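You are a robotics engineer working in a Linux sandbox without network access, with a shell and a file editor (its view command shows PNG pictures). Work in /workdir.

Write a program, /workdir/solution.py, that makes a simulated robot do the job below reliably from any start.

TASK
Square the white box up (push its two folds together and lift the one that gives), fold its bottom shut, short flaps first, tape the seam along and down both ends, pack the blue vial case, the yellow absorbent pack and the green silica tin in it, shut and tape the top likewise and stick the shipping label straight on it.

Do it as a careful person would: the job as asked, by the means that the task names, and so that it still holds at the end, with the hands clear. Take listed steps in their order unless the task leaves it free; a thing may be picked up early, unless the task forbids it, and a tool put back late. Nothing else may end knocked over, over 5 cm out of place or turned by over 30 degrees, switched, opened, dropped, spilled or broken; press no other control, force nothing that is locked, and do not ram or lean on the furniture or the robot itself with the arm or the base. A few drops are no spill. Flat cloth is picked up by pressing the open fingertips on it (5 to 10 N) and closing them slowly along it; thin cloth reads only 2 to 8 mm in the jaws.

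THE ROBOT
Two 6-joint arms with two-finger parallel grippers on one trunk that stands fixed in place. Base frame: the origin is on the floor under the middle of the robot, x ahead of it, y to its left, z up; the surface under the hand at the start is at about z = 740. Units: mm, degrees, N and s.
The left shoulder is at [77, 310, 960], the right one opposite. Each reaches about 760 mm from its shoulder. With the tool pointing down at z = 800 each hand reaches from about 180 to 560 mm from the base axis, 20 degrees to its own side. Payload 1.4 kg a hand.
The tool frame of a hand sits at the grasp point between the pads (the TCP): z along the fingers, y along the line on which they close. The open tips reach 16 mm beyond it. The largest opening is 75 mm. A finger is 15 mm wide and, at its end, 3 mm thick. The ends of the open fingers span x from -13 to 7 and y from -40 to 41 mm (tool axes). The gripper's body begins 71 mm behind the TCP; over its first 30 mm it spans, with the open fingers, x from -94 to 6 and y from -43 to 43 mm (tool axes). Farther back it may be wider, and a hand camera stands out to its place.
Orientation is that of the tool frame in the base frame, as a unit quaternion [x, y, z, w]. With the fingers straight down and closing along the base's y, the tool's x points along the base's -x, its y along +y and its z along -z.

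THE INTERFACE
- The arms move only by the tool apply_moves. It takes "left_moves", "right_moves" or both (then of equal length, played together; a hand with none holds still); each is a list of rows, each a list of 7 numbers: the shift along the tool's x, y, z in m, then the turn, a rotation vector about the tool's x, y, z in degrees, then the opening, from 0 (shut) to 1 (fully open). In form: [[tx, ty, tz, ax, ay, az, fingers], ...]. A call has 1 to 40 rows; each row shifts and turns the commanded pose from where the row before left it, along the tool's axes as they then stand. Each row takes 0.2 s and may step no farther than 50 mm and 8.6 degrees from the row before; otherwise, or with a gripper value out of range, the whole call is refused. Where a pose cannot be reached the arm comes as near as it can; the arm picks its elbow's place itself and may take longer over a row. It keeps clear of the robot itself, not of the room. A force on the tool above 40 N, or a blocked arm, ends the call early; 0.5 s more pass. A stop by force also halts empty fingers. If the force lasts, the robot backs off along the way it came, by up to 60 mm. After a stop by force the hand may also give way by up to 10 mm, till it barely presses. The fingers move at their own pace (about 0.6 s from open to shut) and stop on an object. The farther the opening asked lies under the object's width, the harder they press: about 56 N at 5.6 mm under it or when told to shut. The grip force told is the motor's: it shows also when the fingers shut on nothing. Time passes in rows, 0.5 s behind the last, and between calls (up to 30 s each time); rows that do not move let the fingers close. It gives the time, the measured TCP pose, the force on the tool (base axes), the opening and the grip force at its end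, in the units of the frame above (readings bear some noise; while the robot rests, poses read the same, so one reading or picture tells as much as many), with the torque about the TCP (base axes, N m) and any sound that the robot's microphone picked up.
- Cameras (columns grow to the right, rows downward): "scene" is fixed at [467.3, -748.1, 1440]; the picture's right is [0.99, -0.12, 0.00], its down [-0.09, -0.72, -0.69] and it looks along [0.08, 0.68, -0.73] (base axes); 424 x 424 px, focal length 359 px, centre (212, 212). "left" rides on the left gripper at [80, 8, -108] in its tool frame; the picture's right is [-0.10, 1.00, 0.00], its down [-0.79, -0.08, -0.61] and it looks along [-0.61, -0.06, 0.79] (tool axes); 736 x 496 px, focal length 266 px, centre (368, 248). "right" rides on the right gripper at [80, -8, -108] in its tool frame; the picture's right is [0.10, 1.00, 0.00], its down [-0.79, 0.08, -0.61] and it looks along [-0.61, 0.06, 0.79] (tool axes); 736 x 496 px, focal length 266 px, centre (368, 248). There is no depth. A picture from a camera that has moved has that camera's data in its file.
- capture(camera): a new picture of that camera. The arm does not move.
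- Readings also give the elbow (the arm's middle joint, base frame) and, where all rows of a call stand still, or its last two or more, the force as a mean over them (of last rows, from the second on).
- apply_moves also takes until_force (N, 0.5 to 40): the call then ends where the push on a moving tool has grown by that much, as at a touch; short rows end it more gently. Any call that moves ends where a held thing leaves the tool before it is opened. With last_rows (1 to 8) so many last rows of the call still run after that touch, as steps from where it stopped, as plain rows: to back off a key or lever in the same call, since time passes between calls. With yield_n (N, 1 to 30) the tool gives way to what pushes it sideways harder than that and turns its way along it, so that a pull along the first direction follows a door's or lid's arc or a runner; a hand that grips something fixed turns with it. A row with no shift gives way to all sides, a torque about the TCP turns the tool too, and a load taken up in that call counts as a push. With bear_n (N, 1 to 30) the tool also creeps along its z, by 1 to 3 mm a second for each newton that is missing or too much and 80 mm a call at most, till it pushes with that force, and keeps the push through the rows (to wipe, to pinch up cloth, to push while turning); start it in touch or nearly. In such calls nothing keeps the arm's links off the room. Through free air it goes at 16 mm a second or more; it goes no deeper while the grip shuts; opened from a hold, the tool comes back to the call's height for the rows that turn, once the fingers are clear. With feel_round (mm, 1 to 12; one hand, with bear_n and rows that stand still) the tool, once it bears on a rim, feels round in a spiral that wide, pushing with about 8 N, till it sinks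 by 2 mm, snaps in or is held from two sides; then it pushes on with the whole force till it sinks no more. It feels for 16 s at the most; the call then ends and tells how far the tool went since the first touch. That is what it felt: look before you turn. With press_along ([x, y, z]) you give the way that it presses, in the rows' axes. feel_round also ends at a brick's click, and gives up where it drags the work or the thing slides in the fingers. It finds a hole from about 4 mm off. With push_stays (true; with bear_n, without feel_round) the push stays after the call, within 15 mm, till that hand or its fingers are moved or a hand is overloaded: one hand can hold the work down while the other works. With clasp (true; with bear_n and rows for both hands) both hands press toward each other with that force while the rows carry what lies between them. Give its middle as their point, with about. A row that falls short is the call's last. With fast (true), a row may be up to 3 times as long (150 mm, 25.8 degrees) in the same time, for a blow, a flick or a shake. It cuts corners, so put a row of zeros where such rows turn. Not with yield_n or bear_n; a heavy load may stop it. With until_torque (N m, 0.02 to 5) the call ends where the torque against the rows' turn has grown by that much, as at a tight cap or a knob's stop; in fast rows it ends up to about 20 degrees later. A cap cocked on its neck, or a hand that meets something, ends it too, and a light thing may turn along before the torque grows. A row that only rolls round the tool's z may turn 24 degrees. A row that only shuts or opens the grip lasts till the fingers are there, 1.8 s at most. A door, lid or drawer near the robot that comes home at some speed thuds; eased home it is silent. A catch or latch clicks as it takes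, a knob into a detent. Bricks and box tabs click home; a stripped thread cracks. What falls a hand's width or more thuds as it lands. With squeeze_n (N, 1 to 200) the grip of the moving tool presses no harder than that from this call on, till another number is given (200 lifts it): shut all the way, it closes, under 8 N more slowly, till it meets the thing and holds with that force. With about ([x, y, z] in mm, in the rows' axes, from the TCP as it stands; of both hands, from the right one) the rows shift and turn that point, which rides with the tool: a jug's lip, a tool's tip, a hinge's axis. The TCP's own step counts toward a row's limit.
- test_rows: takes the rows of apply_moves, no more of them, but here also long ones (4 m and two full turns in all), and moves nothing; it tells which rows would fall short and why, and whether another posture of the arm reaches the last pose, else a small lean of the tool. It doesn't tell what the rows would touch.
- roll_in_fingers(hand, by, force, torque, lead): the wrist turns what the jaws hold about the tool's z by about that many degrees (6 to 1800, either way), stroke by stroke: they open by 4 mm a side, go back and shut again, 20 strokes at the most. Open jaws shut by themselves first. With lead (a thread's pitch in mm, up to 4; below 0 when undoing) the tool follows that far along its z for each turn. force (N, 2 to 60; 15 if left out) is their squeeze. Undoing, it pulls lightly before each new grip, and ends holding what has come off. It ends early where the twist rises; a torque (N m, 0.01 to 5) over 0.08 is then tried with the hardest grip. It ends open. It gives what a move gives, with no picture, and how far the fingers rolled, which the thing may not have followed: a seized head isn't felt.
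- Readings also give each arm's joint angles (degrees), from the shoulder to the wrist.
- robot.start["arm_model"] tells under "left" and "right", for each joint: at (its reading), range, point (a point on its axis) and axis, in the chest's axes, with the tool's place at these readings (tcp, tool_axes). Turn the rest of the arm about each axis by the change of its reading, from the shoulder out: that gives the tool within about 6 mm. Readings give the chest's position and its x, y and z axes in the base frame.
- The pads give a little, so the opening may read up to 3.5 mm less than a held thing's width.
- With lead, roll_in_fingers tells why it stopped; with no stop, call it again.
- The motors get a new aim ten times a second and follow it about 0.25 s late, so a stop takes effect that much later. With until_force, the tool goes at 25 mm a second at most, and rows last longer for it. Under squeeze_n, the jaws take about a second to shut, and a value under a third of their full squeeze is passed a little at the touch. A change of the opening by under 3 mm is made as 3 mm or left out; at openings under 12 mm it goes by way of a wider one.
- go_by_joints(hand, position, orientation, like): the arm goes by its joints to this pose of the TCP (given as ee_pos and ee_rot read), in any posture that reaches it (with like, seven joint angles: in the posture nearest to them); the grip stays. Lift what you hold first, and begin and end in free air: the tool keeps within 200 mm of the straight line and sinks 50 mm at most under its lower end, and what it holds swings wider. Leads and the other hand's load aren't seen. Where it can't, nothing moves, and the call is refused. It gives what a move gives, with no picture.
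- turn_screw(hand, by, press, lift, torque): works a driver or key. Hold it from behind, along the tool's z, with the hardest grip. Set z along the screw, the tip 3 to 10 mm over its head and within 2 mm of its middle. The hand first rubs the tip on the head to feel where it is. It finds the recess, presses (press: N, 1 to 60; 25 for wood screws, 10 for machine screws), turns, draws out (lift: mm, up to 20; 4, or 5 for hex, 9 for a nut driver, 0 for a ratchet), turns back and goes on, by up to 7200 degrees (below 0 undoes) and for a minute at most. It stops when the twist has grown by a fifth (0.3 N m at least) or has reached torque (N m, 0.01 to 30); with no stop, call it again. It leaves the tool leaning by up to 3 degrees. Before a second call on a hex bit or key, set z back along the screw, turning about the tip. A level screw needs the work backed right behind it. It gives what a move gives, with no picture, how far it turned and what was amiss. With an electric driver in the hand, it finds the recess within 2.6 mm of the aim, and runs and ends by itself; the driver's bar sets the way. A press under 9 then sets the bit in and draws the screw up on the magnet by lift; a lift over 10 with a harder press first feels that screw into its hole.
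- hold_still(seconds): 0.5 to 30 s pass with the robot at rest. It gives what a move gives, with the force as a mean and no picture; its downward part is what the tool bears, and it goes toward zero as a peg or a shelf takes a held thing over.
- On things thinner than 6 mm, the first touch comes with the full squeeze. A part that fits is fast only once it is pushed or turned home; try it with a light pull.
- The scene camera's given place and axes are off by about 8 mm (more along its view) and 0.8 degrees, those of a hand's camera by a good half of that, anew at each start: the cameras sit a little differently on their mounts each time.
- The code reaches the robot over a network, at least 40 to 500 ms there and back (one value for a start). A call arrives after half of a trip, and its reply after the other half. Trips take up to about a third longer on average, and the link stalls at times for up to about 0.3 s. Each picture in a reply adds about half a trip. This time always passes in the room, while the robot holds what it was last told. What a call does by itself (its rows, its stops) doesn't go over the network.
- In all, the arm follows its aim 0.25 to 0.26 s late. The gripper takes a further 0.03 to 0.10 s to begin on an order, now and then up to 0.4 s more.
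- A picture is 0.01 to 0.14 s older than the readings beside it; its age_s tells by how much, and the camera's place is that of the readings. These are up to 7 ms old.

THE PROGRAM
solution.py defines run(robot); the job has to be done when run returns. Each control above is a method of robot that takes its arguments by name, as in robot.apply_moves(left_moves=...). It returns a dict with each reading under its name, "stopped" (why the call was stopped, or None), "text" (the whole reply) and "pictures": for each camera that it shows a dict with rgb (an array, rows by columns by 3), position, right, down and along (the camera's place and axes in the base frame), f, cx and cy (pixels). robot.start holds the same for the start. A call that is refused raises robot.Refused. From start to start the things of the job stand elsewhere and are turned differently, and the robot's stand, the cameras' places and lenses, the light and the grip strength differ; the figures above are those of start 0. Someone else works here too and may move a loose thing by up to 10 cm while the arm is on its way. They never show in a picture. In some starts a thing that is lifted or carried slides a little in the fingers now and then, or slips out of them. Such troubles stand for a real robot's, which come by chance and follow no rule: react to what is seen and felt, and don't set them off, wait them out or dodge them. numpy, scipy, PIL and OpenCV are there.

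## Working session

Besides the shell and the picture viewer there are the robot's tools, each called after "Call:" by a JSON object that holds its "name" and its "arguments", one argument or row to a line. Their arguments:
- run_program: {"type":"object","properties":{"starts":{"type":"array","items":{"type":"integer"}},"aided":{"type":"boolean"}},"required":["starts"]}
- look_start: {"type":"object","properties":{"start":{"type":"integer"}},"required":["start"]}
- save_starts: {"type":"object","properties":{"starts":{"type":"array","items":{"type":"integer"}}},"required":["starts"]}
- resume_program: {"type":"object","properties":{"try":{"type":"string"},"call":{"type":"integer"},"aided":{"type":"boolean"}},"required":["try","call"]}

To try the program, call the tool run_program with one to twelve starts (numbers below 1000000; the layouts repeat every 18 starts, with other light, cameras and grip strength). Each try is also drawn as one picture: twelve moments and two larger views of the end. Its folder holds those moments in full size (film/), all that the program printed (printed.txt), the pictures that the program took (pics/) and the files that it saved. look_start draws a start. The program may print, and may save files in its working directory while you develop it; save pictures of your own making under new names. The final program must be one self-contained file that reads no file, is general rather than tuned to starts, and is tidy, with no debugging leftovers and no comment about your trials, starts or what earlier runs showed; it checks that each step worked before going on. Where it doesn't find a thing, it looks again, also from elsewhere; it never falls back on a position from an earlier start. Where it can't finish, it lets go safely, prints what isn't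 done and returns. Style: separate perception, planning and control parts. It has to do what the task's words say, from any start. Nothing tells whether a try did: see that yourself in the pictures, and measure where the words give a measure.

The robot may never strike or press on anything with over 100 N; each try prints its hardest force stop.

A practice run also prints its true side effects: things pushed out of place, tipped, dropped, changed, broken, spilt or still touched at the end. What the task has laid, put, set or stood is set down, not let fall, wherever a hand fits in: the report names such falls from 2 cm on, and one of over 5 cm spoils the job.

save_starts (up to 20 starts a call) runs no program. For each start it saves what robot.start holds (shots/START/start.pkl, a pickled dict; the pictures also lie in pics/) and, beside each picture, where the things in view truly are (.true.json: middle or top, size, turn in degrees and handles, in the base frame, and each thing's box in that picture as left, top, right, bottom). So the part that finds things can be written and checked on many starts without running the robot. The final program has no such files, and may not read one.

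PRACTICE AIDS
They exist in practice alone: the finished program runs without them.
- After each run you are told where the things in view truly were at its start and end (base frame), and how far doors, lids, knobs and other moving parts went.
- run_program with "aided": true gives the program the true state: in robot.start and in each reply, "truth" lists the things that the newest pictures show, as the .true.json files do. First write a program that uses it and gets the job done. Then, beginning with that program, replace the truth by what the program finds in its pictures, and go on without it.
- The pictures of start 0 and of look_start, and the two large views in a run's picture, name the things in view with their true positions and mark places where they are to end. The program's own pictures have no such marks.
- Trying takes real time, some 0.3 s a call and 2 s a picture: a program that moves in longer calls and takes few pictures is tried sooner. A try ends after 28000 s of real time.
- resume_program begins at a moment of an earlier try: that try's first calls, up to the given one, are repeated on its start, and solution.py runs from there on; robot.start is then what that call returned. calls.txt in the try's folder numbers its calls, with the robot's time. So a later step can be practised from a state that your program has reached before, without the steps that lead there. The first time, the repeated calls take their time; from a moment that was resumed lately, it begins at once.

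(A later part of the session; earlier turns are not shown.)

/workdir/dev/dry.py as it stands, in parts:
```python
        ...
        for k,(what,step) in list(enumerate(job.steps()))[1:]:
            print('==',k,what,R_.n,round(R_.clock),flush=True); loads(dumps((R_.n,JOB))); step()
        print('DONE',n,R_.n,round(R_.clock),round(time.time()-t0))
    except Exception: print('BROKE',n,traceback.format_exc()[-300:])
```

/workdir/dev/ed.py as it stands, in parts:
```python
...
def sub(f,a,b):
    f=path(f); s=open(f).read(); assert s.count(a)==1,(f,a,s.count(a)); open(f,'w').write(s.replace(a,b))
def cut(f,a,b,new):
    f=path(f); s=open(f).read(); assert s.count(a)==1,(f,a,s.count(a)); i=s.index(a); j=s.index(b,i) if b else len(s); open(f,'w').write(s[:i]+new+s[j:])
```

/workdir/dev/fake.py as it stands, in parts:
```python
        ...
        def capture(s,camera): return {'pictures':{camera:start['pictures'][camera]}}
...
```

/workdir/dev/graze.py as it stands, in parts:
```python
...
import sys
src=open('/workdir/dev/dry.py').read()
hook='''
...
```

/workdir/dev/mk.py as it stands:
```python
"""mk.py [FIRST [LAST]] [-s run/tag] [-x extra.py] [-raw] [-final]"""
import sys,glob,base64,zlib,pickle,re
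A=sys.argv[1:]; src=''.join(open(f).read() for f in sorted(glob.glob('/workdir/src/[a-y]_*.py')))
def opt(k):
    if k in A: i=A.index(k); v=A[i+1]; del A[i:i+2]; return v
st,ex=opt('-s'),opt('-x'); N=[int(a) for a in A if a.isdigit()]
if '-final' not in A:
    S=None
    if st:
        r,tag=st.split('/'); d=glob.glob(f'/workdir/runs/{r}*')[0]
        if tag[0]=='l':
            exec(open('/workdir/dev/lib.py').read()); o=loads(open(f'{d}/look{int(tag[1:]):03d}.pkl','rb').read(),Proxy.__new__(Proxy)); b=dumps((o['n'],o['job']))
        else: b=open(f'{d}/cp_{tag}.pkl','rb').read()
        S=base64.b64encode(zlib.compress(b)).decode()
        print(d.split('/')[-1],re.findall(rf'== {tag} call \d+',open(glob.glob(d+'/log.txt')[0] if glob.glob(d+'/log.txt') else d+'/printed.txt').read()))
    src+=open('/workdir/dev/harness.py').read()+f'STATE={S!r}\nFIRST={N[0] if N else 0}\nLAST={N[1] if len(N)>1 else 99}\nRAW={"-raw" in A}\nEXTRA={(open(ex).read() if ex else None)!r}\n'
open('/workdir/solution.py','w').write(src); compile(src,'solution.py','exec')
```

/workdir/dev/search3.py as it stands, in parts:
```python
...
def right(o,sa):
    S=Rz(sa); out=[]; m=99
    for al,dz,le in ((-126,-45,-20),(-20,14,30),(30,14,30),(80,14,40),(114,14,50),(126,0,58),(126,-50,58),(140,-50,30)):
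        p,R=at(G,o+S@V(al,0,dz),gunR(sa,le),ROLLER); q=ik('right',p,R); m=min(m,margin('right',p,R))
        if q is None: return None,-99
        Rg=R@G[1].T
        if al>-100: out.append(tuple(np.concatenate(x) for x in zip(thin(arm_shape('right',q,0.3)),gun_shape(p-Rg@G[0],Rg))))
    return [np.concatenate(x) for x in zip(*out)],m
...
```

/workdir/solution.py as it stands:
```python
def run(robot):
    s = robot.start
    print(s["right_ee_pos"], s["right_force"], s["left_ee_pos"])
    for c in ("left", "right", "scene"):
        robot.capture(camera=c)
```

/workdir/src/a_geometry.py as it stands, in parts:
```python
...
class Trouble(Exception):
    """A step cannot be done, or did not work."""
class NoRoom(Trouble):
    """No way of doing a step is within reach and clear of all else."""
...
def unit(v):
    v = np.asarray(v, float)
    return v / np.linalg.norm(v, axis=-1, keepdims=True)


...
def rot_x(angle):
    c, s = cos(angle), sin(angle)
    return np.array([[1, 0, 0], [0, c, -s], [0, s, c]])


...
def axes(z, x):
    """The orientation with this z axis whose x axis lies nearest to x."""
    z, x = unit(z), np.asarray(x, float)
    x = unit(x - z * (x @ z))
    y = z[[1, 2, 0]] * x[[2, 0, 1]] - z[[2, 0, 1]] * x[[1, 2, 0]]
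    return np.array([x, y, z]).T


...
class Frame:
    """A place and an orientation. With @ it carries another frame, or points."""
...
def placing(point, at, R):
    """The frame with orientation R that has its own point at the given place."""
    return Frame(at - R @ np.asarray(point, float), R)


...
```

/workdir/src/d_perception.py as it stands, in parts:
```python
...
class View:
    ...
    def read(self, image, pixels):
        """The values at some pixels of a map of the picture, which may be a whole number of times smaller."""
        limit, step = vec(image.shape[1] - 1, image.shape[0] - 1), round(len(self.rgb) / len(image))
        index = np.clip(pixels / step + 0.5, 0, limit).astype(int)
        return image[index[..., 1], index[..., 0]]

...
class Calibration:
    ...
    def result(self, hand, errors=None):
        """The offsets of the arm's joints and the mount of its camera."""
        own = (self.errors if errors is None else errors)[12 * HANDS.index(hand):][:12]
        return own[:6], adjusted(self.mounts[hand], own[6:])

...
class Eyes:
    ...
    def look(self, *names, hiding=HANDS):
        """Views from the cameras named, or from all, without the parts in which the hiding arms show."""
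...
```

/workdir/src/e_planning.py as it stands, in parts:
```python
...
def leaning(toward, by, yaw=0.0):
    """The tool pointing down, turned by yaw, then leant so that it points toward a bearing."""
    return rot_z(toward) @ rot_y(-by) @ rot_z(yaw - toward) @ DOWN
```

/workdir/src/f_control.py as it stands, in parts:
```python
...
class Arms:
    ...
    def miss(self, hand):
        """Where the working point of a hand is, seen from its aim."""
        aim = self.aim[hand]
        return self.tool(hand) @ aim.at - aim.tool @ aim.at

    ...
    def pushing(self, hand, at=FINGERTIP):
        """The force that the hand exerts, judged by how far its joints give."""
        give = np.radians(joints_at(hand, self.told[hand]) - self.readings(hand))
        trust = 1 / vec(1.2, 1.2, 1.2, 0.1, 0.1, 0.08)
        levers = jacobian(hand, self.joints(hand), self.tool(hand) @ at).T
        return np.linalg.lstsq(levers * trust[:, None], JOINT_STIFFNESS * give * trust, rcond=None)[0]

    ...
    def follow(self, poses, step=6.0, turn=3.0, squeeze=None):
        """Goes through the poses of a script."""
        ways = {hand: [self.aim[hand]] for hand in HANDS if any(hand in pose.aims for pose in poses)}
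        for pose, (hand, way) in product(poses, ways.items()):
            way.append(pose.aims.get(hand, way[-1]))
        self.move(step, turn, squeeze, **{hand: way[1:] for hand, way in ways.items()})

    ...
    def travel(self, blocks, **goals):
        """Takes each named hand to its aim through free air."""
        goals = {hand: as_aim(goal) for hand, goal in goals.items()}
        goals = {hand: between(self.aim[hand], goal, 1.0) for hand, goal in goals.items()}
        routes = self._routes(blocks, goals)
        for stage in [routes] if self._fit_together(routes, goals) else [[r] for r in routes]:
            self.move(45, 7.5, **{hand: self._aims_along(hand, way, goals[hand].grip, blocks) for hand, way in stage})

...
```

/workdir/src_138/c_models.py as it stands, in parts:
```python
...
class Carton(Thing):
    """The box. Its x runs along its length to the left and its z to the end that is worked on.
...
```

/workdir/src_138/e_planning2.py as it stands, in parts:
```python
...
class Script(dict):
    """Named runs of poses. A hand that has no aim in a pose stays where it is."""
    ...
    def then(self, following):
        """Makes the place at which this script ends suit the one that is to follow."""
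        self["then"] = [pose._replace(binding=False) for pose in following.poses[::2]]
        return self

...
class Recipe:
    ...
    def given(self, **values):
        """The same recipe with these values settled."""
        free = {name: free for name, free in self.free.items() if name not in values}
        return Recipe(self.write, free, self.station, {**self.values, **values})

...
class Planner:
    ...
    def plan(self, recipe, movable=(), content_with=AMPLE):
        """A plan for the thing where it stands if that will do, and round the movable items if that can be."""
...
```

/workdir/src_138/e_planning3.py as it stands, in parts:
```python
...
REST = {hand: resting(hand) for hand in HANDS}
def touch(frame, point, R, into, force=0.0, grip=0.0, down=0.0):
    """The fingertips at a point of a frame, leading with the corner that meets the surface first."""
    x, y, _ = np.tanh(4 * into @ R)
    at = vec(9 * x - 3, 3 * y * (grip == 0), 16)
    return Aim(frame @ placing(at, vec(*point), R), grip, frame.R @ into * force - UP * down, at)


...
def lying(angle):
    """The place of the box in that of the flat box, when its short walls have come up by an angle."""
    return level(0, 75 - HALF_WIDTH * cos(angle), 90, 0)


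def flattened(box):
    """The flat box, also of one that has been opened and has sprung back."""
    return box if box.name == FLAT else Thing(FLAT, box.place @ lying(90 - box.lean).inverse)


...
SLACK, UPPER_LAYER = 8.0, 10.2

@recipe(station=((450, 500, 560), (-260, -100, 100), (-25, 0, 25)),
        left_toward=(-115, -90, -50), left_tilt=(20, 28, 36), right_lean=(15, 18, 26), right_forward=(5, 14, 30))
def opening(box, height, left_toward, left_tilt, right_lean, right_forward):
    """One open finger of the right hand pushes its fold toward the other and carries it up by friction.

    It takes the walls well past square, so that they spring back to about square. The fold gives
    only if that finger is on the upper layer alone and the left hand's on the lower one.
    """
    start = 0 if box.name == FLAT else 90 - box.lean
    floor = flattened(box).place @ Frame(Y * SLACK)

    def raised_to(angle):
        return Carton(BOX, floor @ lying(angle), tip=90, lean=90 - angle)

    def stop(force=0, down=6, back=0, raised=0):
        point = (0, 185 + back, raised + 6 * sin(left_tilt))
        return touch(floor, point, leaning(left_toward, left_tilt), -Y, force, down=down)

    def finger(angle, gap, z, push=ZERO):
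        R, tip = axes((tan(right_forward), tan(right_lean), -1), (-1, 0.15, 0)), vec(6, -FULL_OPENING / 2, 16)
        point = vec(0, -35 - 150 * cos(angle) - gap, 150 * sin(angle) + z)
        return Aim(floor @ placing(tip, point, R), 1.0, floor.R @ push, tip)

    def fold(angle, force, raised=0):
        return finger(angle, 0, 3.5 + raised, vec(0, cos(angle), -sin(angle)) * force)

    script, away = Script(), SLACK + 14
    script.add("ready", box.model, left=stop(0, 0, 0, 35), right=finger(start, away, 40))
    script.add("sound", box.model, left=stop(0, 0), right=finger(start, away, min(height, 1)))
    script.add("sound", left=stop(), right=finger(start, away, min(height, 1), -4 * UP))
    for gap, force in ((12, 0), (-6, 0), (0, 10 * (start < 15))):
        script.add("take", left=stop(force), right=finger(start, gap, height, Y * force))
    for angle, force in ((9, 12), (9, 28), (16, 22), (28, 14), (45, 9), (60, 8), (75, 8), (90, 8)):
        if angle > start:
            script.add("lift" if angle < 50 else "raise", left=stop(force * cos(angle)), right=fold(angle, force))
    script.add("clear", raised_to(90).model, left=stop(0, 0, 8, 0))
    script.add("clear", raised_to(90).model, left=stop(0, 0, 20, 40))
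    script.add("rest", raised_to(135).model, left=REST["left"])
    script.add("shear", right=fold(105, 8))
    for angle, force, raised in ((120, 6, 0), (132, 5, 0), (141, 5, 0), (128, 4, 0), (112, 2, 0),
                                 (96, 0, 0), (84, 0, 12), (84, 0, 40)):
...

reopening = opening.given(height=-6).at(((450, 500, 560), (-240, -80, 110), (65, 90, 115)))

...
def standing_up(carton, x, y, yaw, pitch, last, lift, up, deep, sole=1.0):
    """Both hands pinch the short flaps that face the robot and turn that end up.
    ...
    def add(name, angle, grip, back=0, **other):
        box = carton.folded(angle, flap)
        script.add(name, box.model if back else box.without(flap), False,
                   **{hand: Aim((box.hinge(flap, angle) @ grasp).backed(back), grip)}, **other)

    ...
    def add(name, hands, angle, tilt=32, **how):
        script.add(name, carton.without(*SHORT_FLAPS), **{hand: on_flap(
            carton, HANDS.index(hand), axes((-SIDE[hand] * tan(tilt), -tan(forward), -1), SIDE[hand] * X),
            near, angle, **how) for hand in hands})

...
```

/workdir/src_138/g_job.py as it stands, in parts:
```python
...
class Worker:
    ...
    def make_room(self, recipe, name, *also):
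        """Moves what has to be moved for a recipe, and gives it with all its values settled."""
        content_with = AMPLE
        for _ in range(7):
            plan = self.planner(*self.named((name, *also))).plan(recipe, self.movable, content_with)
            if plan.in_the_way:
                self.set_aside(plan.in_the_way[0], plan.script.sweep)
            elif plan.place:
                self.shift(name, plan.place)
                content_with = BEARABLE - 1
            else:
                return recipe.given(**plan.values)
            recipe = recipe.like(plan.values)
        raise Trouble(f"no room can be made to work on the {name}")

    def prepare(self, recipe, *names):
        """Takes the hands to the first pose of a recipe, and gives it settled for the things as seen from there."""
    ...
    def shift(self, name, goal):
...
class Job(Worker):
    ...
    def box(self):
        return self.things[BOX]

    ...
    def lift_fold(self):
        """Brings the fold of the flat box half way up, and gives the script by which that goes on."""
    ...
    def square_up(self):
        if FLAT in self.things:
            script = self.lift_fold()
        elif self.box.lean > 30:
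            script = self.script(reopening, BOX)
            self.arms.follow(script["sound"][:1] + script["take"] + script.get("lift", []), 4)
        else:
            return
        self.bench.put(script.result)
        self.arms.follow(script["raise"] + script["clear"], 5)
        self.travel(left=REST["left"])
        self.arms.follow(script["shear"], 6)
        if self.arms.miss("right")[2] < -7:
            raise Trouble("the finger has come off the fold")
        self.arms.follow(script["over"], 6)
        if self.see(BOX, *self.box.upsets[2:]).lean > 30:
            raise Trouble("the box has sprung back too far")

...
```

Call:
{"name": "resume_program", "arguments": {
  "try": "142_start123",
  "call": 53
}}

```text
start 123: the program ran to its end; ended at 127 s after 3 calls; force stops 0; side effects: parcel right is still touched; picture: runs/143_start123/film.png
truly, at the start (base frame, mm): white box middle [445.0, 125.0, 742.0], turned -90.0 degrees; blue vial case middle [632.0, 219.0, 759.0], turned 148.0 degrees; white box inside top [400.0, 125.0, 818.0], turned -90.0 degrees; yellow absorbent pack middle [339.0, 291.0, 755.0], turned -93.0 degrees; green silica tin middle [350.0, -215.0, 758.0], turned -90.0 degrees; shipping label middle [565.0, 390.0, 815.0], turned -90.0 degrees; white box back bottom flap middle [356.0, -25.0, 751.0], turned to 0.0 degrees (shut 90.0, open 0.0); white box right bottom flap middle [360.0, -60.0, 744.0], turned to -0.0 degrees (shut 90.0, open 0.0); white box front bottom flap middle [356.0, 125.0, 742.0], turned to 0.0 degrees (shut 90.0, open 0.0); white box back wall middle [445.0, -25.0, 751.0], turned to 178.0 degrees (shut 90.0, open 0.0); white box right wall middle [445.0, -60.0, 744.0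], turned to 2.0 degrees (shut 90.0, open 0.0); white box left bottom flap middle [360.0, 160.0, 748.0], turned to 0.0 degrees (shut 90.0, open 0.0); white box left wall middle [445.0, 160.0, 748.0], turned to 2.0 degrees (shut 90.0, open 0.0); white box back top flap middle [534.0, -25.0, 751.0], turned to 0.0 degrees (shut 90.0, open 0.0); white box right top flap middle [530.0, -60.0, 744.0], turned to -0.0 degrees (shut 90.0, open 0.0); white box front top flap middle [534.0, 125.0, 742.0], turned to 0.0 degrees (shut 90.0, open 0.0)
truly, at the end (base frame, mm): white box middle [489.0, 83.0, 742.0], turned -67.0 degrees; yellow absorbent pack middle [339.0, 291.0, 755.0], turned -93.0 degrees; green silica tin middle [350.0, -215.0, 758.0], turned -90.0 degrees; shipping label middle [565.0, 390.0, 815.0], turned -90.0 degrees; white box left wall middle [447.0, 180.0, 819.0], turned to 85.4 degrees (shut 90.0, open 0.0); white box back wall middle [493.0, 72.0, 895.0], turned to 94.6 degrees (shut 90.0, open 0.0); white box left bottom flap middle [369.0, 147.0, 819.0], turned to 0.0 degrees (shut 90.0, open 0.0); white box left top flap middle [526.0, 213.0, 819.0], turned to 0.0 degrees (shut 90.0, open 0.0); white box right wall middle [534.0, -26.0, 818.0], turned to 85.4 degrees (shut 90.0, open 0.0); white box back top flap middle [575.0, 106.0, 895.0], turned to 0.0 degrees (shut 90.0, open 0.0); white box back bottom flap middle [411.0, 37.0, 895.0], turned to 0.0 degrees (shut 90.0, open 0.0); white box right top flap middle [613.0, 7.0, 818.0], turned to -0.0 degrees (shut 90.0, open 0.0); white box right bottom flap middle [456.0, -59.0, 818.0], turned to -0.0 degrees (shut 90.0, open 0.0); white box front bottom flap middle [407.0, 48.0, 742.0],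 turned to 0.0 degrees (shut 90.0, open 0.0); white box front top flap middle [570.0, 117.0, 742.0], turned to 0.0 degrees (shut 90.0, open 0.0); label feeder middle [591.0, 390.0, 777.0], turned -90.0 degrees
truly, parts that move: white box back bottom flap turns from 90 (shut) to 0 (open) degrees: 0 at the start, 0 to 0 on the way, 0 at the end; white box right bottom flap turns from 90 (shut) to 0 (open) degrees: -0 at the start, -0 to -0 on the way, -0 at the end; white box front bottom flap turns from 90 (shut) to 0 (open) degrees: 0 at the start, 0 to 0 on the way, 0 at the end; white box back wall turns from 90 (shut) to 0 (open) degrees: 178 at the start, 94.6 to 178 on the way, 94.6 at the end; white box right wall turns from 90 (shut) to 0 (open) degrees: 2 at the start, 2 to 85.4 on the way, 85.4 at the end; white box left bottom flap turns from 90 (shut) to 0 (open) degrees: 0 at the start, 0 to 0 on the way, 0 at the end; white box left wall turns from 90 (shut) to 0 (open) degrees: 2 at the start, 2 to 85.4 on the way, 85.4 at the end; white box back top flap turns from 90 (shut) to 0 (open) degrees: 0 at the start, 0 to 0 on the way, 0 at the end
[527.2, -3.2, 925.4] [-2.8, -4.8, 13.2] [431.1, 209.3, 789.1]
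```

Call:
{"name": "resume_program", "arguments": {
  "try": "142_start123",
  "call": 54
}}

```text
start 123: the program ran to its end; ended at 130 s after 3 calls; force stops 0; side effects: parcel right is still touched; picture: runs/144_start123/film.png
truly, at the start (base frame, mm): white box middle [445.0, 125.0, 742.0], turned -90.0 degrees; blue vial case middle [632.0, 219.0, 759.0], turned 148.0 degrees; white box inside top [400.0, 125.0, 818.0], turned -90.0 degrees; yellow absorbent pack middle [339.0, 291.0, 755.0], turned -93.0 degrees; green silica tin middle [350.0, -215.0, 758.0], turned -90.0 degrees; shipping label middle [565.0, 390.0, 815.0], turned -90.0 degrees; white box back bottom flap middle [356.0, -25.0, 751.0], turned to 0.0 degrees (shut 90.0, open 0.0); white box right bottom flap middle [360.0, -60.0, 744.0], turned to -0.0 degrees (shut 90.0, open 0.0); white box front bottom flap middle [356.0, 125.0, 742.0], turned to 0.0 degrees (shut 90.0, open 0.0); white box back wall middle [445.0, -25.0, 751.0], turned to 178.0 degrees (shut 90.0, open 0.0); white box right wall middle [445.0, -60.0, 744.0], turned to 2.0 degrees (shut 90.0, open 0.0); white box left bottom flap middle [360.0, 160.0, 748.0], turned to 0.0 degrees (shut 90.0, open 0.0); white box left wall middle [445.0, 160.0, 748.0], turned to 2.0 degrees (shut 90.0, open 0.0); white box back top flap middle [534.0, -25.0, 751.0], turned to 0.0 degrees (shut 90.0, open 0.0); white box right top flap middle [530.0, -60.0, 744.0], turned to -0.0 degrees (shut 90.0, open 0.0); white box front top flap middle [534.0, 125.0, 742.0], turned to 0.0 degrees (shut 90.0, open 0.0)
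truly, at the end (base frame, mm): white box middle [489.0, 83.0, 742.0], turned -67.0 degrees; blue vial case middle [632.0, 219.0, 759.0], turned 148.0 degrees; white box inside top [447.0, 66.0, 819.0], turned -67.0 degrees; yellow absorbent pack middle [339.0, 291.0, 755.0], turned -93.0 degrees; green silica tin middle [350.0, -215.0, 758.0], turned -90.0 degrees; shipping label middle [565.0, 390.0, 815.0], turned -90.0 degrees; white box back wall middle [493.0, 72.0, 895.0], turned to 94.5 degrees (shut 90.0, open 0.0); white box right wall middle [534.0, -26.0, 818.0], turned to 85.5 degrees (shut 90.0, open 0.0); white box back top flap middle [575.0, 107.0, 895.0], turned to 0.0 degrees (shut 90.0, open 0.0); white box back bottom flap middle [411.0, 38.0, 895.0], turned to 0.0 degrees (shut 90.0, open 0.0); white box right top flap middle [613.0, 8.0, 818.0], turned to -0.0 degrees (shut 90.0, open 0.0); white box right bottom flap middle [456.0, -59.0, 818.0], turned to -0.0 degrees (shut 90.0, open 0.0); white box left bottom flap middle [369.0, 148.0, 819.0], turned to 0.0 degrees (shut 90.0, open 0.0); white box front top flap middle [570.0, 117.0, 742.0], turned to 0.0 degrees (shut 90.0, open 0.0); white box front bottom flap middle [407.0, 48.0, 742.0], turned to 0.0 degrees (shut 90.0, open 0.0); white box left wall middle [447.0, 181.0, 819.0], turned to 85.5 degrees (shut 90.0, open 0.0)
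truly, parts that move: white box back bottom flap turns from 90 (shut) to 0 (open) degrees: 0 at the start, 0 to 0 on the way, 0 at the end; white box right bottom flap turns from 90 (shut) to 0 (open) degrees: -0 at the start, -0 to -0 on the way, -0 at the end; white box front bottom flap turns from 90 (shut) to 0 (open) degrees: 0 at the start, 0 to 0 on the way, 0 at the end; white box back wall turns from 90 (shut) to 0 (open) degrees: 178 at the start, 94.5 to 178 on the way, 94.5 at the end; white box right wall turns from 90 (shut) to 0 (open) degrees: 2 at the start, 2 to 85.5 on the way, 85.5 at the end; white box left bottom flap turns from 90 (shut) to 0 (open) degrees: 0 at the start, 0 to 0 on the way, 0 at the end; white box left wall turns from 90 (shut) to 0 (open) degrees: 2 at the start, 2 to 85.5 on the way, 85.5 at the end; white box back top flap turns from 90 (shut) to 0 (open) degrees: 0 at the start, 0 to 0 on the way, 0 at the end
[527.2, -2.8, 925.5] [-2.8, -4.7, 13.9] [310.6, 231.9, 992.0]
```

```bash
cd /workdir; export OMP_NUM_THREADS=1; ls runs/144_start123/pics; python - <<'E'
import cv2, numpy as np, glob
r='runs/144_start123/pics/'
L=cv2.imread(sorted(glob.glob(r+'*left.png'))[-1]); R=cv2.imread(sorted(glob.glob(r+'*right.png'))[-1]); S=cv2.imread(sorted(glob.glob(r+'*scene.png'))[-1])
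g=lambda i:np.clip((i/255.)**0.7*255,0,255).astype(np.uint8)
a=np.hstack([g(L),g(R)])
z=cv2.resize(g(R)[130:330,200:500],(744,496),interpolation=cv2.INTER_CUBIC)
s=cv2.resize(S[60:270,60:368],(728,496),interpolation=cv2.INTER_CUBIC)
cv2.imwrite('v/a.png',np.vstack([a,np.hstack([z,s])]))
E
```

```text
071_left.json
071_left.png
072_right.json
072_right.png
073_scene.json
073_scene.png
```

View /workdir/v/a.png

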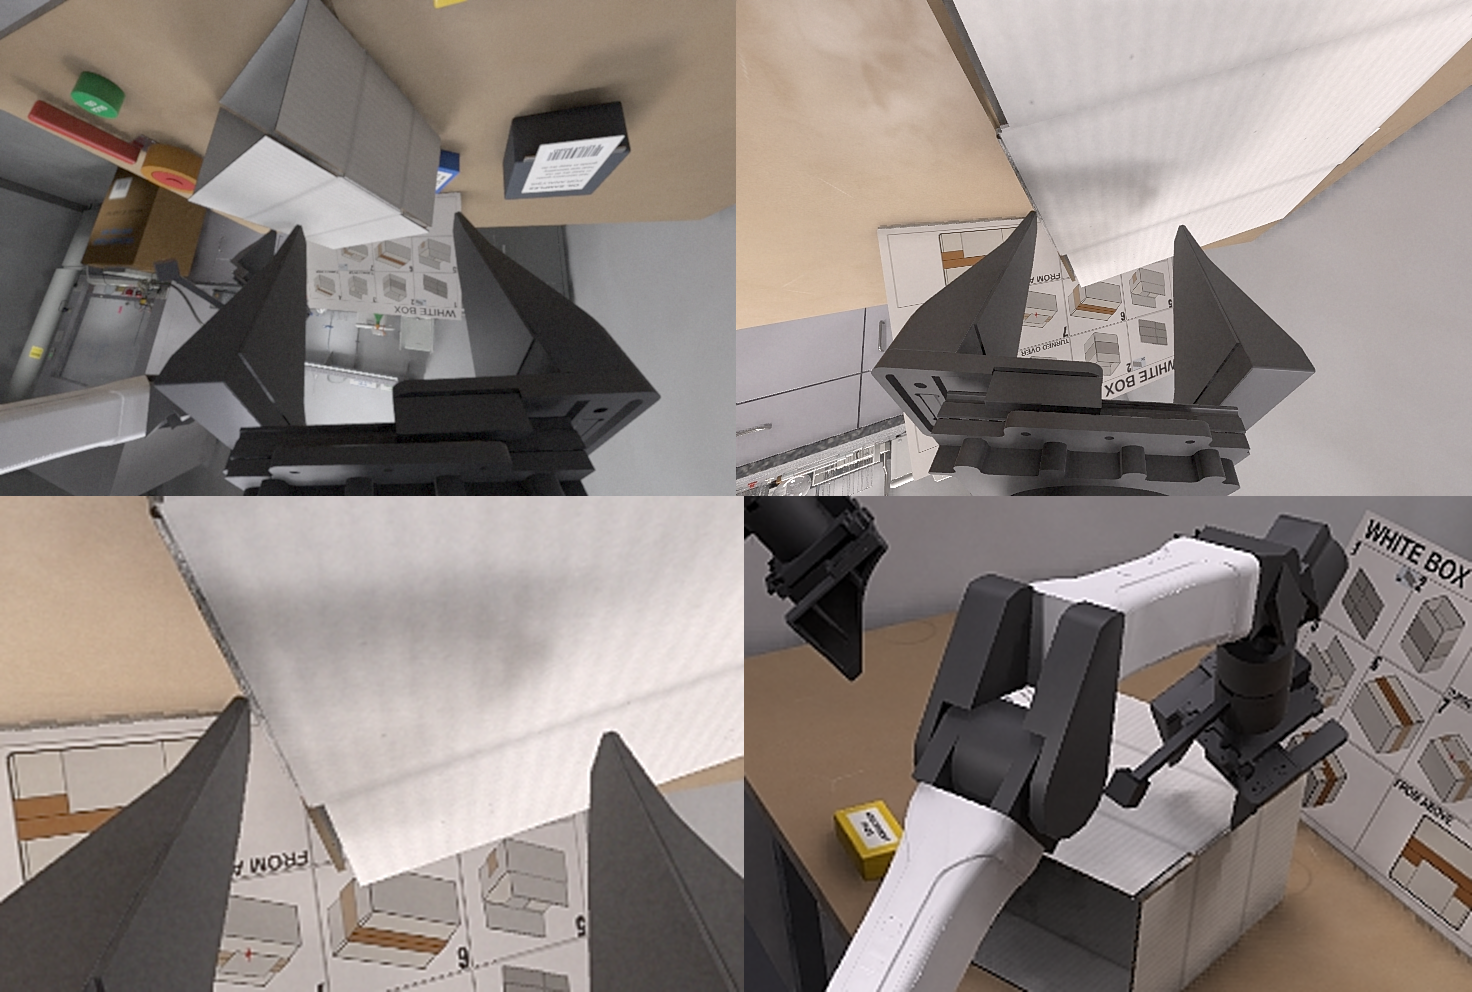

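```bash
cd /workdir; export OMP_NUM_THREADS=1; cat > dev/x3.py <<'E'
import os
def trial(job,down,side):
    A=job.arms
    recipe=job.prepare(opening.given(height=UPPER_LAYER),FLAT) if False else None
job=JOB
_op=opening.write
def op2(*a,**k):
    s=_op(*a,**k)
    def press(p,f):
        a=p.aims['right']; return p._replace(aims={**p.aims,'right':a._replace(push=unit(a.push)*f)})
    s['raise'][-1]=press(s['raise'][-1],DOWN_)
    s['shear'][-1]=press(s['shear'][-1],DOWN_)
    return s
opening.write=op2
DOWN_=5
script=job.lift_fold(); job.bench.put(script.result)
def tb(tag):
    job.eyes.look('scene'); T=R_.truth; print(tag,'front',T.get('white box',{}).get('centre'),'wall',T.get('white box right wall',{}).get('now'),'miss',job.arms.miss('right'),'push',job.arms.pushing('right',job.arms.aim['right'].at))
job.arms.follow(script['raise'],5); tb('raised')
job.arms.follow(script['clear'],5); tb('cleared')
job.travel(left=REST['left']); tb('away')
job.arms.follow(script['shear'],6); tb('sheared')
E
ls runs/142_start123/*.pkl | head -5; python dev/mk.py 9 9 -s 142_start123/l42 -x dev/x3.py
```

```text
runs/142_start123/cp_0.pkl
runs/142_start123/cp_1.pkl
runs/142_start123/cp_err.pkl
runs/142_start123/cp_r106.pkl
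runs/142_start123/cp_r132.pkl
142_start123 []
```

Call:
{"name": "resume_program", "arguments": {
  "try": "142_start123",
  "call": 42,
  "aided": true
}}

```text
start 123: the program ran to its end; ended at 172 s after 28 calls; force stops 0; side effects: parcel right is still touched; parcel back is still touched; picture: runs/145_start123/film.png
truly, at the start (base frame, mm): white box middle [445.0, 125.0, 742.0], turned -90.0 degrees; blue vial case middle [632.0, 219.0, 759.0], turned 148.0 degrees; white box inside top [400.0, 125.0, 818.0], turned -90.0 degrees; yellow absorbent pack middle [339.0, 291.0, 755.0], turned -93.0 degrees; green silica tin middle [350.0, -215.0, 758.0], turned -90.0 degrees; shipping label middle [565.0, 390.0, 815.0], turned -90.0 degrees; white box back bottom flap middle [356.0, -25.0, 751.0], turned to 0.0 degrees (shut 90.0, open 0.0); white box right bottom flap middle [360.0, -60.0, 744.0], turned to -0.0 degrees (shut 90.0, open 0.0); white box front bottom flap middle [356.0, 125.0, 742.0], turned to 0.0 degrees (shut 90.0, open 0.0); white box back wall middle [445.0, -25.0, 751.0], turned to 178.0 degrees (shut 90.0, open 0.0); white box right wall middle [445.0, -60.0, 744.0], turned to 2.0 degrees (shut 90.0, open 0.0); white box left bottom flap middle [360.0, 160.0, 748.0], turned to 0.0 degrees (shut 90.0, open 0.0); white box left wall middle [445.0, 160.0, 748.0], turned to 2.0 degrees (shut 90.0, open 0.0); white box back top flap middle [534.0, -25.0, 751.0], turned to 0.0 degrees (shut 90.0, open 0.0); white box right top flap middle [530.0, -60.0, 744.0], turned to -0.0 degrees (shut 90.0, open 0.0); white box front top flap middle [534.0, 125.0, 742.0], turned to 0.0 degrees (shut 90.0, open 0.0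)
truly, at the end (base frame, mm): white box middle [492.0, 82.0, 742.0], turned -67.0 degrees; blue vial case middle [632.0, 219.0, 759.0], turned 148.0 degrees; white box inside top [451.0, 65.0, 819.0], turned -67.0 degrees; yellow absorbent pack middle [339.0, 291.0, 755.0], turned -93.0 degrees; green silica tin middle [350.0, -215.0, 758.0], turned -90.0 degrees; shipping label middle [565.0, 390.0, 815.0], turned -90.0 degrees; white box back wall middle [475.0, 122.0, 889.0], turned to 73.3 degrees (shut 90.0, open 0.0); white box right wall middle [527.0, -1.0, 816.0], turned to 106.7 degrees (shut 90.0, open 0.0); white box back top flap middle [557.0, 157.0, 889.0], turned to 0.0 degrees (shut 90.0, open 0.0); white box back bottom flap middle [393.0, 87.0, 889.0], turned to 0.0 degrees (shut 90.0, open 0.0); white box right top flap middle [605.0, 32.0, 816.0], turned to -0.0 degrees (shut 90.0, open 0.0); white box right bottom flap middle [449.0, -34.0, 816.0], turned to -0.0 degrees (shut 90.0, open 0.0); white box left bottom flap middle [362.0, 172.0, 815.0], turned to 0.0 degrees (shut 90.0, open 0.0); white box left wall middle [440.0, 205.0, 815.0], turned to 106.7 degrees (shut 90.0, open 0.0); white box front top flap middle [574.0, 117.0, 742.0], turned to 0.0 degrees (shut 90.0, open 0.0); white box front bottom flap middle [410.0, 47.0, 742.0], turned to 0.0 degrees (shut 90.0, open 0.0)
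truly, parts that move: white box back bottom flap turns from 90 (shut) to 0 (open) degrees: 0 at the start, 0 to 0 on the way, 0 at the end; white box right bottom flap turns from 90 (shut) to 0 (open) degrees: -0 at the start, -0 to -0 on the way, -0 at the end; white box front bottom flap turns from 90 (shut) to 0 (open) degrees: 0 at the start, 0 to 0 on the way, 0 at the end; white box back wall turns from 90 (shut) to 0 (open) degrees: 178 at the start, 73.3 to 178 on the way, 73.3 at the end; white box right wall turns from 90 (shut) to 0 (open) degrees: 2 at the start, 2 to 106.7 on the way, 106.7 at the end; white box left bottom flap turns from 90 (shut) to 0 (open) degrees: 0 at the start, 0 to 0 on the way, 0 at the end; white box left wall turns from 90 (shut) to 0 (open) degrees: 2 at the start, 2 to 106.7 on the way, 106.7 at the end; white box back top flap turns from 90 (shut) to 0 (open) degrees: 0 at the start, 0 to 0 on the way, 0 at the end
 op2  w2.6 1s  
  [48] at box (526,-4,21) T (522,5,23) 0s
raised front [492.0, 82.0, 743.0] wall 84.5 miss [ -0.8 -12.9  -0.8] push [-0.4  4.1 -7.4]
cleared front [492.0, 82.0, 742.0] wall 84.3 miss [ -0.8 -12.1  -0.6] push [-0.4  3.8 -7.4]
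away front [492.0, 82.0, 742.0] wall 84.9 miss [-1.  -9.9 -0.3] push [-0.4  3.3 -7.3]
sheared front [492.0, 82.0, 742.0] wall 106.7 miss [-5.6  1.  -0.1] push [ 1.3 -1.3 -5.7]
== 9 call 70 t=172
END cpu 3
```

```bash
cd /workdir; cat > solution.py <<'E'
def run(robot):
    s = robot.start
    print(s["right_ee_pos"], s["right_force"], s["left_ee_pos"])
    for c in ("left", "right", "scene"):
        robot.capture(camera=c)
E
sed -n 50,57p runs/142_start123/calls.txt; ls runs/142_start123/film | head -20
```

```text
50 108.4 s apply_moves
51 111.7 s apply_moves
52 118.2 s apply_moves
53 125.9 s apply_moves
54 128.8 s apply_moves
55 130.9 s apply_moves
56 131.8 s go_by_joints
57 132.7 s go_by_joints
00_0s.png
01_39s.png
02_82s.png
03_112s.png
04_140s.png
05_191s.png
06_226s.png
07_278s.png
08_346s.png
09_463s.png
10_500s.png
11_535s.png
```

Call:
{"name": "resume_program", "arguments": {
  "try": "142_start123",
  "call": 55
}}

```text
start 123: the program ran to its end; ended at 132 s after 3 calls; force stops 0; side effects: parcel right is still touched; picture: runs/146_start123/film.png
truly, at the start (base frame, mm): white box middle [445.0, 125.0, 742.0], turned -90.0 degrees; blue vial case middle [632.0, 219.0, 759.0], turned 148.0 degrees; white box inside top [400.0, 125.0, 818.0], turned -90.0 degrees; yellow absorbent pack middle [339.0, 291.0, 755.0], turned -93.0 degrees; green silica tin middle [350.0, -215.0, 758.0], turned -90.0 degrees; shipping label middle [565.0, 390.0, 815.0], turned -90.0 degrees; white box back bottom flap middle [356.0, -25.0, 751.0], turned to 0.0 degrees (shut 90.0, open 0.0); white box right bottom flap middle [360.0, -60.0, 744.0], turned to -0.0 degrees (shut 90.0, open 0.0); white box front bottom flap middle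 [356.0, 125.0, 742.0], turned to 0.0 degrees (shut 90.0, open 0.0); white box back wall middle [445.0, -25.0, 751.0], turned to 178.0 degrees (shut 90.0, open 0.0); white box right wall middle [445.0, -60.0, 744.0], turned to 2.0 degrees (shut 90.0, open 0.0); white box left bottom flap middle [360.0, 160.0, 748.0], turned to 0.0 degrees (shut 90.0, open 0.0); white box left wall middle [445.0, 160.0, 748.0], turned to 2.0 degrees (shut 90.0, open 0.0); white box back top flap middle [534.0, -25.0, 751.0], turned to 0.0 degrees (shut 90.0, open 0.0); white box right top flap middle [530.0, -60.0, 744.0], turned to -0.0 degrees (shut 90.0, open 0.0); white box front top flap middle [534.0, 125.0, 742.0], turned to 0.0 degrees (shut 90.0, open 0.0)
truly, at the end (base frame, mm): white box middle [480.0, 100.0, 742.0], turned -68.0 degrees; blue vial case middle [632.0, 219.0, 759.0], turned 148.0 degrees; yellow absorbent pack middle [339.0, 291.0, 755.0], turned -93.0 degrees; green silica tin middle [350.0, -215.0, 758.0], turned -90.0 degrees; shipping label middle [565.0, 390.0, 815.0], turned -90.0 degrees; white box right wall middle [520.0, 1.0, 819.0], turned to 93.2 degrees (shut 90.0, open 0.0); white box back wall middle [477.0, 108.0, 895.0], turned to 86.8 degrees (shut 90.0, open 0.0); white box right top flap middle [599.0, 33.0, 818.0], turned to -0.0 degrees (shut 90.0, open 0.0); white box right bottom flap middle [442.0, -31.0, 818.0], turned to -0.0 degrees (shut 90.0, open 0.0); white box back top flap middle [559.0, 142.0, 895.0], turned to 0.0 degrees (shut 90.0, open 0.0); white box back bottom flap middle [394.0, 75.0, 895.0], turned to 0.0 degrees (shut 90.0, open 0.0); white box left bottom flap middle [357.0, 176.0, 818.0], turned to 0.0 degrees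 (shut 90.0, open 0.0); white box front top flap middle [562.0, 134.0, 742.0], turned to 0.0 degrees (shut 90.0, open 0.0); white box front bottom flap middle [398.0, 67.0, 742.0], turned to 0.0 degrees (shut 90.0, open 0.0); white box left wall middle [436.0, 208.0, 818.0], turned to 93.2 degrees (shut 90.0, open 0.0); white box left top flap middle [515.0, 240.0, 818.0], turned to 0.0 degrees (shut 90.0, open 0.0)
truly, parts that move: white box back bottom flap turns from 90 (shut) to 0 (open) degrees: 0 at the start, 0 to 0 on the way, 0 at the end; white box right bottom flap turns from 90 (shut) to 0 (open) degrees: -0 at the start, -0 to -0 on the way, -0 at the end; white box front bottom flap turns from 90 (shut) to 0 (open) degrees: 0 at the start, 0 to 0 on the way, 0 at the end; white box back wall turns from 90 (shut) to 0 (open) degrees: 178 at the start, 84.9 to 178 on the way, 86.8 at the end; white box right wall turns from 90 (shut) to 0 (open) degrees: 2 at the start, 2 to 95.1 on the way, 93.2 at the end; white box left bottom flap turns from 90 (shut) to 0 (open) degrees: 0 at the start, 0 to 0 on the way, 0 at the end; white box left wall turns from 90 (shut) to 0 (open) degrees: 2 at the start, 2 to 95.1 on the way, 93.2 at the end; white box back top flap turns from 90 (shut) to 0 (open) degrees: 0 at the start, 0 to 0 on the way, 0 at the end
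[509.0, 28.9, 906.0] [5.3, 1.3, 3.4] [310.4, 231.8, 991.9]
```

```bash
cd /workdir; export OMP_NUM_THREADS=1; grep -l "box has sprung back too far" runs/*/printed.txt | tr '\n' ' '; sed -n '/^class Carton/,/^def thing_at/p' src/c_models.py | head -120; sed -n 41,73p src/e_planning3.py; grep -n "HALF_CARD =\|HALF_CARD,.*=" src/*.py; for d in runs/13[02]_start* runs/142_start*; do grep -m1 -A0 "box (.*tip90" $d/log.txt; done | awk '{print $5}' | tr '\n' ' '
```

```text
runs/127_start57/printed.txt class Carton(Thing):
    """The box. Its x runs along its length to the left and its z to the end that is worked on.

    place: the frame on the table under its middle, with x along the box
    tip: 0 with that end up, 90 with it toward the robot, 180 with it down
    lean: how far the walls are out of square
    flaps: how far that end's left, right, near and far flaps are folded in
    in_doubt: the flaps that have been worked on since they were last seen
    """
    tip: float = 0.0
    lean: float = 0.0
    flaps: tuple = UPRIGHT
    bottom_shut: bool = False
    in_doubt: tuple = ()

    @property
    def depth(self):
        """How far the end that points down lies from the middle."""
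        return LID if self.bottom_shut and self.tip < 90 else LONG_HINGE + FLAP

    @cached_property
    def attitude(self):
        half_width = HALF_CARD + HALF_WIDTH * cos(self.lean)
        return Frame(UP * (half_width * abs(sin(self.tip)) + self.depth * abs(cos(self.tip))), rot_x(-self.tip))

    @property
    def frame(self):
        return self.place @ self.attitude

    @property
    def top(self):
        """The frame in the middle of the shut flaps of a standing box."""
        return self.frame @ Frame(UP * LID)

    def hinge(self, flap, angle):
        """The frame on the hinge of a flap that is folded in by an angle, with z along the flap and y outward."""
        return self.frame @ walls(self.lean)[flap] @ Frame(UP * HINGE_HEIGHT[flap], rot_x(angle))

    def folded(self, angle, *flaps):
        return replace(self, flaps=tuple(float(angle) if k in flaps else old for k, old in enumerate(self.flaps)))

    def expected(self, angle, *flaps):
        return replace(self.folded(angle, *flaps), in_doubt=flaps)

    def surrounds(self, thing):
        return bool(np.all(np.abs(self.place.inverse @ thing.place.p)[:2] < (HALF_LENGTH, HALF_WIDTH)))

    @property
    def upsets(self):
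        """The states in which a mishap may leave the box."""
        states = ((0, 0), (90, 0), *(((180, 0),) if self.bottom_shut else ((90, 40), (90, 75))))
        return [replace(self, tip=tip, lean=lean) for tip, lean in states if self.flaps == UPRIGHT]

    def without(self, *flaps):
        """The model with no bulk where these flaps are."""
        gone = [3 * flap + 1 for flap in flaps]
        return self.model._replace(blocks=[b for k, b in enumerate(self.model.blocks) if k not in gone])

    @property
    def form(self):
        return carton_form(self.lean, self.flaps, self.bottom_shut).at(self.attitude)

    @property
    def solid(self):
        """The model with the room between the walls filled."""
        inside = 2 * vec(HALF_LENGTH - HALF_WIDTH * abs(sin(self.lean)), HALF_WIDTH * cos(self.lean), SHORT_HINGE)
        return self.model._replace(blocks=[*self.model.blocks, Block(self.frame, inside / 2)])
def lying(angle):
    """The place of the box in that of the flat box, when its short walls have come up by an angle."""
    return level(0, 75 - HALF_WIDTH * cos(angle), 90, 0)


def flattened(box):
    """The flat box, also of one that has been opened and has sprung back."""
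    return box if box.name == FLAT else Thing(FLAT, box.place @ lying(90 - box.lean).inverse)


@recipe(tilt=(0, 14, 40), apart=(60, 110, 150), near=(-40, 10, 60), bow=(-60, 0, 60))
def dragging(box, goal, tilt, apart, near, bow):
    """Two fingertips press the box flat and slide it over the table."""
    def press(place, height, force=0, toward=None):
        def aim(side):
            point = vec(-near, apart * side, 11 + height)
            aim = touch(Frame(), place @ point, leaning(-25 * side, tilt, -25 * side), -UP, force)
            drag = (toward or place) @ point - place @ point
            return aim._replace(push=aim.push + drag / (np.linalg.norm(drag) + 1) * force * 0.6)
        return both(aim)

    script, flat, clear = Script(), flattened(box), 45 if box.name == FLAT else 30 + 150 * cos(box.lean)
    beyond = past(flat.place, flattened(box.at(goal)).place, 8, 2.5)
    places = [flat.place, *way(flat.place, beyond, bow)]
    script.add("ready", box.model, **press(flat.place, clear))
    for force in (0, 5):
        script.add("take", flat.model, **press(flat.place, 0, force))
    for place, toward in zip(places, [*places[1:], beyond]):
        script.add("shift", flat.at(place).model, **press(place, 0, 5, toward))
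    for height in (0, clear):
        script.add("leave", **press(beyond, height))
    return script

src/c_models.py:195:HALF_LENGTH, HALF_WIDTH, FLAP, HALF_CARD = 112.0, 77.0, 75.0, 2.0
src/e_planning3.py:229:def on_flap(carton, flap, R, along, angle, force=0, out=HALF_CARD, radius=57):
lean8 lean6 lean7 lean8 lean7 lean6 lean6 lean6 lean6 lean6 lean7 lean8 lean6 lean6 lean4 lean7 lean9 lean6 lean7 lean7 lean7 lean8 lean47 lean7 
```

```bash
cd /workdir; export OMP_NUM_THREADS=1; cp -r src src_142; cat > dev/t.py <<'E'
from ed import *
f='e_planning3.py'
cut(f,'''@recipe(station=((450, 500, 560), (-260, -100, 100), (-25, 0, 25)),''','''reopening = ''','''@recipe(station=((450, 500, 560), (-260, -100, 100), (-25, 0, 25)),
        left_toward=(-115, -90, -50), left_tilt=(20, 28, 36), right_lean=(15, 18, 26), right_forward=(5, 14, 30),
        press_toward=(-120, -50, 10), press_tilt=(10, 22, 42))
def opening(box, height, left_toward, left_tilt, right_lean, right_forward, press_toward, press_tilt):
    """One open finger of the right hand pushes its fold toward the other and carries it up.

    The fold gives only if that finger is on the upper layer alone and the left hand's on the lower
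    one. The left hand then draws the top well past square, so that it springs back to about square.
    """
    start = 0 if box.name == FLAT else 90 - box.lean
    floor = flattened(box).place @ Frame(Y * SLACK)

    def raised_to(angle):
        return Carton(BOX, floor @ lying(angle), tip=90, lean=90 - angle)

    def along_wall(angle, force, onward=0):
        return floor.R @ rot_x(-angle) @ vec(0, force, onward)

    def stop(force=0, down=6, back=0, raised=0):
        point = (0, 185 + back, raised + 6 * sin(left_tilt))
        return touch(floor, point, leaning(left_toward, left_tilt), -Y, force, down=down)

    def finger(angle, gap, z, push=ZERO):
        R, tip = axes((tan(right_forward), tan(right_lean), -1), (-1, 0.15, 0)), vec(6, -FULL_OPENING / 2, 16)
        point = vec(0, -35 - 150 * cos(angle) - gap, 150 * sin(angle) + z)
        return Aim(floor @ placing(tip, point, R), 1.0, push, tip)

    def on_top(angle, force=0, onward=0, raised=0):
        point = vec(0, 150, 2 * HALF_CARD + raised) + 2 * HALF_WIDTH * vec(0, -cos(angle), sin(angle))
        aim = touch(floor, point, leaning(press_toward, press_tilt), -UP)
        return aim._replace(push=along_wall(angle, force, onward))

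    script, away = Script(), SLACK + 14
    script.add("ready", box.model, left=stop(0, 0, 0, 35), right=finger(start, away, 40))
    script.add("sound", box.model, left=stop(0, 0), right=finger(start, away, min(height, 1)))
    script.add("sound", left=stop(), right=finger(start, away, min(height, 1), -4 * UP))
    for gap, force in ((12, 0), (-6, 0), (0, 10 * (start < 15))):
        script.add("take", left=stop(force), right=finger(start, gap, height, along_wall(0, force)))
    for angle, force in ((9, 12), (9, 28), (16, 22), (28, 14), (45, 9), (60, 8), (75, 8), (90, 8)):
        if angle > start:
            script.add("lift" if angle < 50 else "raise", left=stop(force * cos(angle)),
                       right=finger(angle, 0, 3.5, along_wall(angle, force)))
    script.add("clear", raised_to(90).model, left=stop(0, 0, 8, 0))
    script.add("clear", raised_to(90).model, left=stop(0, 0, 20, 40))
    script.add("above", raised_to(85).model, False, left=on_top(85, raised=25))
    for force, onward in ((0, 0), (10, 2)):
        script.add("press", left=on_top(85, force, onward))
    for gap, z in ((0, 4), (15, 45)):
        script.add("draw", right=finger(85, gap, z))
    for angle, force, onward in ((95, 10, 3), (108, 8, 3), (120, 6, 3), (132, 5, 3), (141, 5, 2), (128, 5, 0),
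                                 (112, 5, 0), (96, 3, 0)):
        script.add("draw", raised_to(angle).model if angle == 141 else None, left=on_top(angle, force, onward))
    script.add("draw", left=on_top(90, raised=35))
    script.result = raised_to(85)
    return script.then(standing_up(script.result, y=np.clip(script.result.place.p[1], -100, 60)))


''')
f='g_job.py'
sub(f,'''        self.travel(left=REST["left"])
        self.arms.follow(script["shear"], 6)
        if self.arms.miss("right")[2] < -7:
            raise Trouble("the finger has come off the fold")
        self.arms.follow(script["over"], 6)
        if self.see''','''        self.travel(left=script["above"][0].aims["left"])
        self.arms.follow(script["press"], 6)
        if self.arms.miss("left")[2] < -11:
            raise Trouble("the top of the box has not come up")
        self.arms.follow(script["draw"], 6)
        self.travel(**REST)
        if self.see''')
sub(f,'''                self.shift(name, plan.place)
                content_with''','''                with suppress(NoRoom):
                    self.shift(name, plan.place)
                content_with''')
sub(f,'''raise Trouble(f"no room can be made''','''raise NoRoom(f"no room can be made''')
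E
PYTHONPATH=dev python dev/t.py; python - <<'E'
exec(open('/workdir/dev/lib.py').read())
print(rot_x(-60)@vec(0,8,0), rot_x(-60)@vec(0,0,3), vec(0,cos(60),-sin(60))*8)
E
cat > dev/dry1.py <<'E'
"""dry1.py LAST layouts: dry job up to step LAST"""
import sys
LASTSTEP=int(sys.argv.pop(1))
exec(open('/workdir/dev/dry.py').read().replace("[1:]:\n            print('=='","[1:LASTSTEP]:\n            print('=='"))
E
(python dev/dry1.py 3 r130_start68 r130_start69 r130_start70 r130_start71 r130_start72 r130_start73 r130_start74 r130_start75 r130_start76 > /tmp/g1.txt 2>&1 & python dev/dry1.py 3 r130_start77 r132_start78 r132_start79 r132_start80 r132_start81 r132_start82 r132_start83 r132_start84 r132_start85 > /tmp/g2.txt 2>&1; wait); grep -h "START\|opening\|BROKE\|FAIL\|dragging\|setting" /tmp/g[12].txt | cut -c1-120 | awk '/START/{printf "\n%s",$2; next}{printf " |%s",$0}' | tr -s ' '
```

```text
[ 0.   4.  -6.9] [0.  2.6 1.5] [ 0.   4.  -6.9]

r130_start68 | FAIL opening (457,-200,0) marg2@then30=4 fing2@above16=9 |BROKE r130_start68 an = self.planner(*self.named((name, *also))).plan(recipe, self.movable, content_with)
r130_start69 | FAIL opening (516,-0,20) fing2@above16=9 |BROKE r130_start69 an = self.planner(*self.named((name, *also))).plan(recipe, self.movable, content_with)
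r130_start70 | FAIL opening (479,-96,-4) fing2@above16=8 |BROKE r130_start70 an = self.planner(*self.named((name, *also))).plan(recipe, self.movable, content_with)
r130_start71 | FAIL opening (470,-104,25) marg1@then30=3 marg2@then30=3 fing2@above16=9 xtures/0@then30=3 |BROKE r130_start71 an = self.planner(*self.named((name, *also))).plan(recipe, self.movable, content_with)
r130_start72 | FAIL opening (472,-84,-2) fing2@above16=8 feeder/3@draw25=8 |BROKE r130_start72 an = self.planner(*self.named((name, *also))).plan(recipe, self.movable, content_with)
r130_start73 | FAIL opening (553,-57,7) fing2@above16=9 |BROKE r130_start73 an = self.planner(*self.named((name, *also))).plan(recipe, self.movable, content_with)
r130_start74 | FAIL opening (477,-103,-7) fing2@above16=8 |BROKE r130_start74 an = self.planner(*self.named((name, *also))).plan(recipe, self.movable, content_with)
r130_start75 | FAIL opening (489,-94,-5) fing2@above16=8 |BROKE r130_start75 an = self.planner(*self.named((name, *also))).plan(recipe, self.movable, content_with)
r130_start76 | FAIL opening (450,-101,-1) fing2@above16=8 |BROKE r130_start76 an = self.planner(*self.named((name, *also))).plan(recipe, self.movable, content_with)
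r130_start77 | FAIL opening (450,-76,-14) fing2@above16=8 |BROKE r130_start77 an = self.planner(*self.named((name, *also))).plan(recipe, self.movable, content_with)
r132_start78 | FAIL opening (532,-81,-1) fing2@above16=9 pe gun/1@sound1=3 feeder/3@draw25=3 |BROKE r132_start78 an = self.planner(*self.named((name, *also))).plan(recipe, self.movable, content_with)
r132_start79 | FAIL opening (452,-74,-12) fing2@above16=8 |BROKE r132_start79 an = self.planner(*self.named((name, *also))).plan(recipe, self.movable, content_with)
r132_start80 | FAIL opening (497,-121,-15) fing2@above16=8 |BROKE r132_start80 an = self.planner(*self.named((name, *also))).plan(recipe, self.movable, content_with)
r132_start81 | FAIL opening (483,-106,-7) fing2@above16=8 |BROKE r132_start81 an = self.planner(*self.named((name, *also))).plan(recipe, self.movable, content_with)
r132_start82 | FAIL opening (510,-77,-1) fing2@above16=9 |BROKE r132_start82 an = self.planner(*self.named((name, *also))).plan(recipe, self.movable, content_with)
r132_start83 | FAIL opening (451,-17,-1) fing2@above16=8 |BROKE r132_start83 an = self.planner(*self.named((name, *also))).plan(recipe, self.movable, content_with)
r132_start84 | FAIL opening (450,-165,-6) fing2@above16=9 feeder/3@draw25=4 |BROKE r132_start84 an = self.planner(*self.named((name, *also))).plan(recipe, self.movable, content_with)
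r132_start85 | FAIL opening (450,-88,-15) fing2@above16=9 edge@ready0=6 pe gun/3@ready0=7 |BROKE r132_start85 an = self.planner(*self.named((name, *also))).plan(recipe, self.movable, content_with)
```

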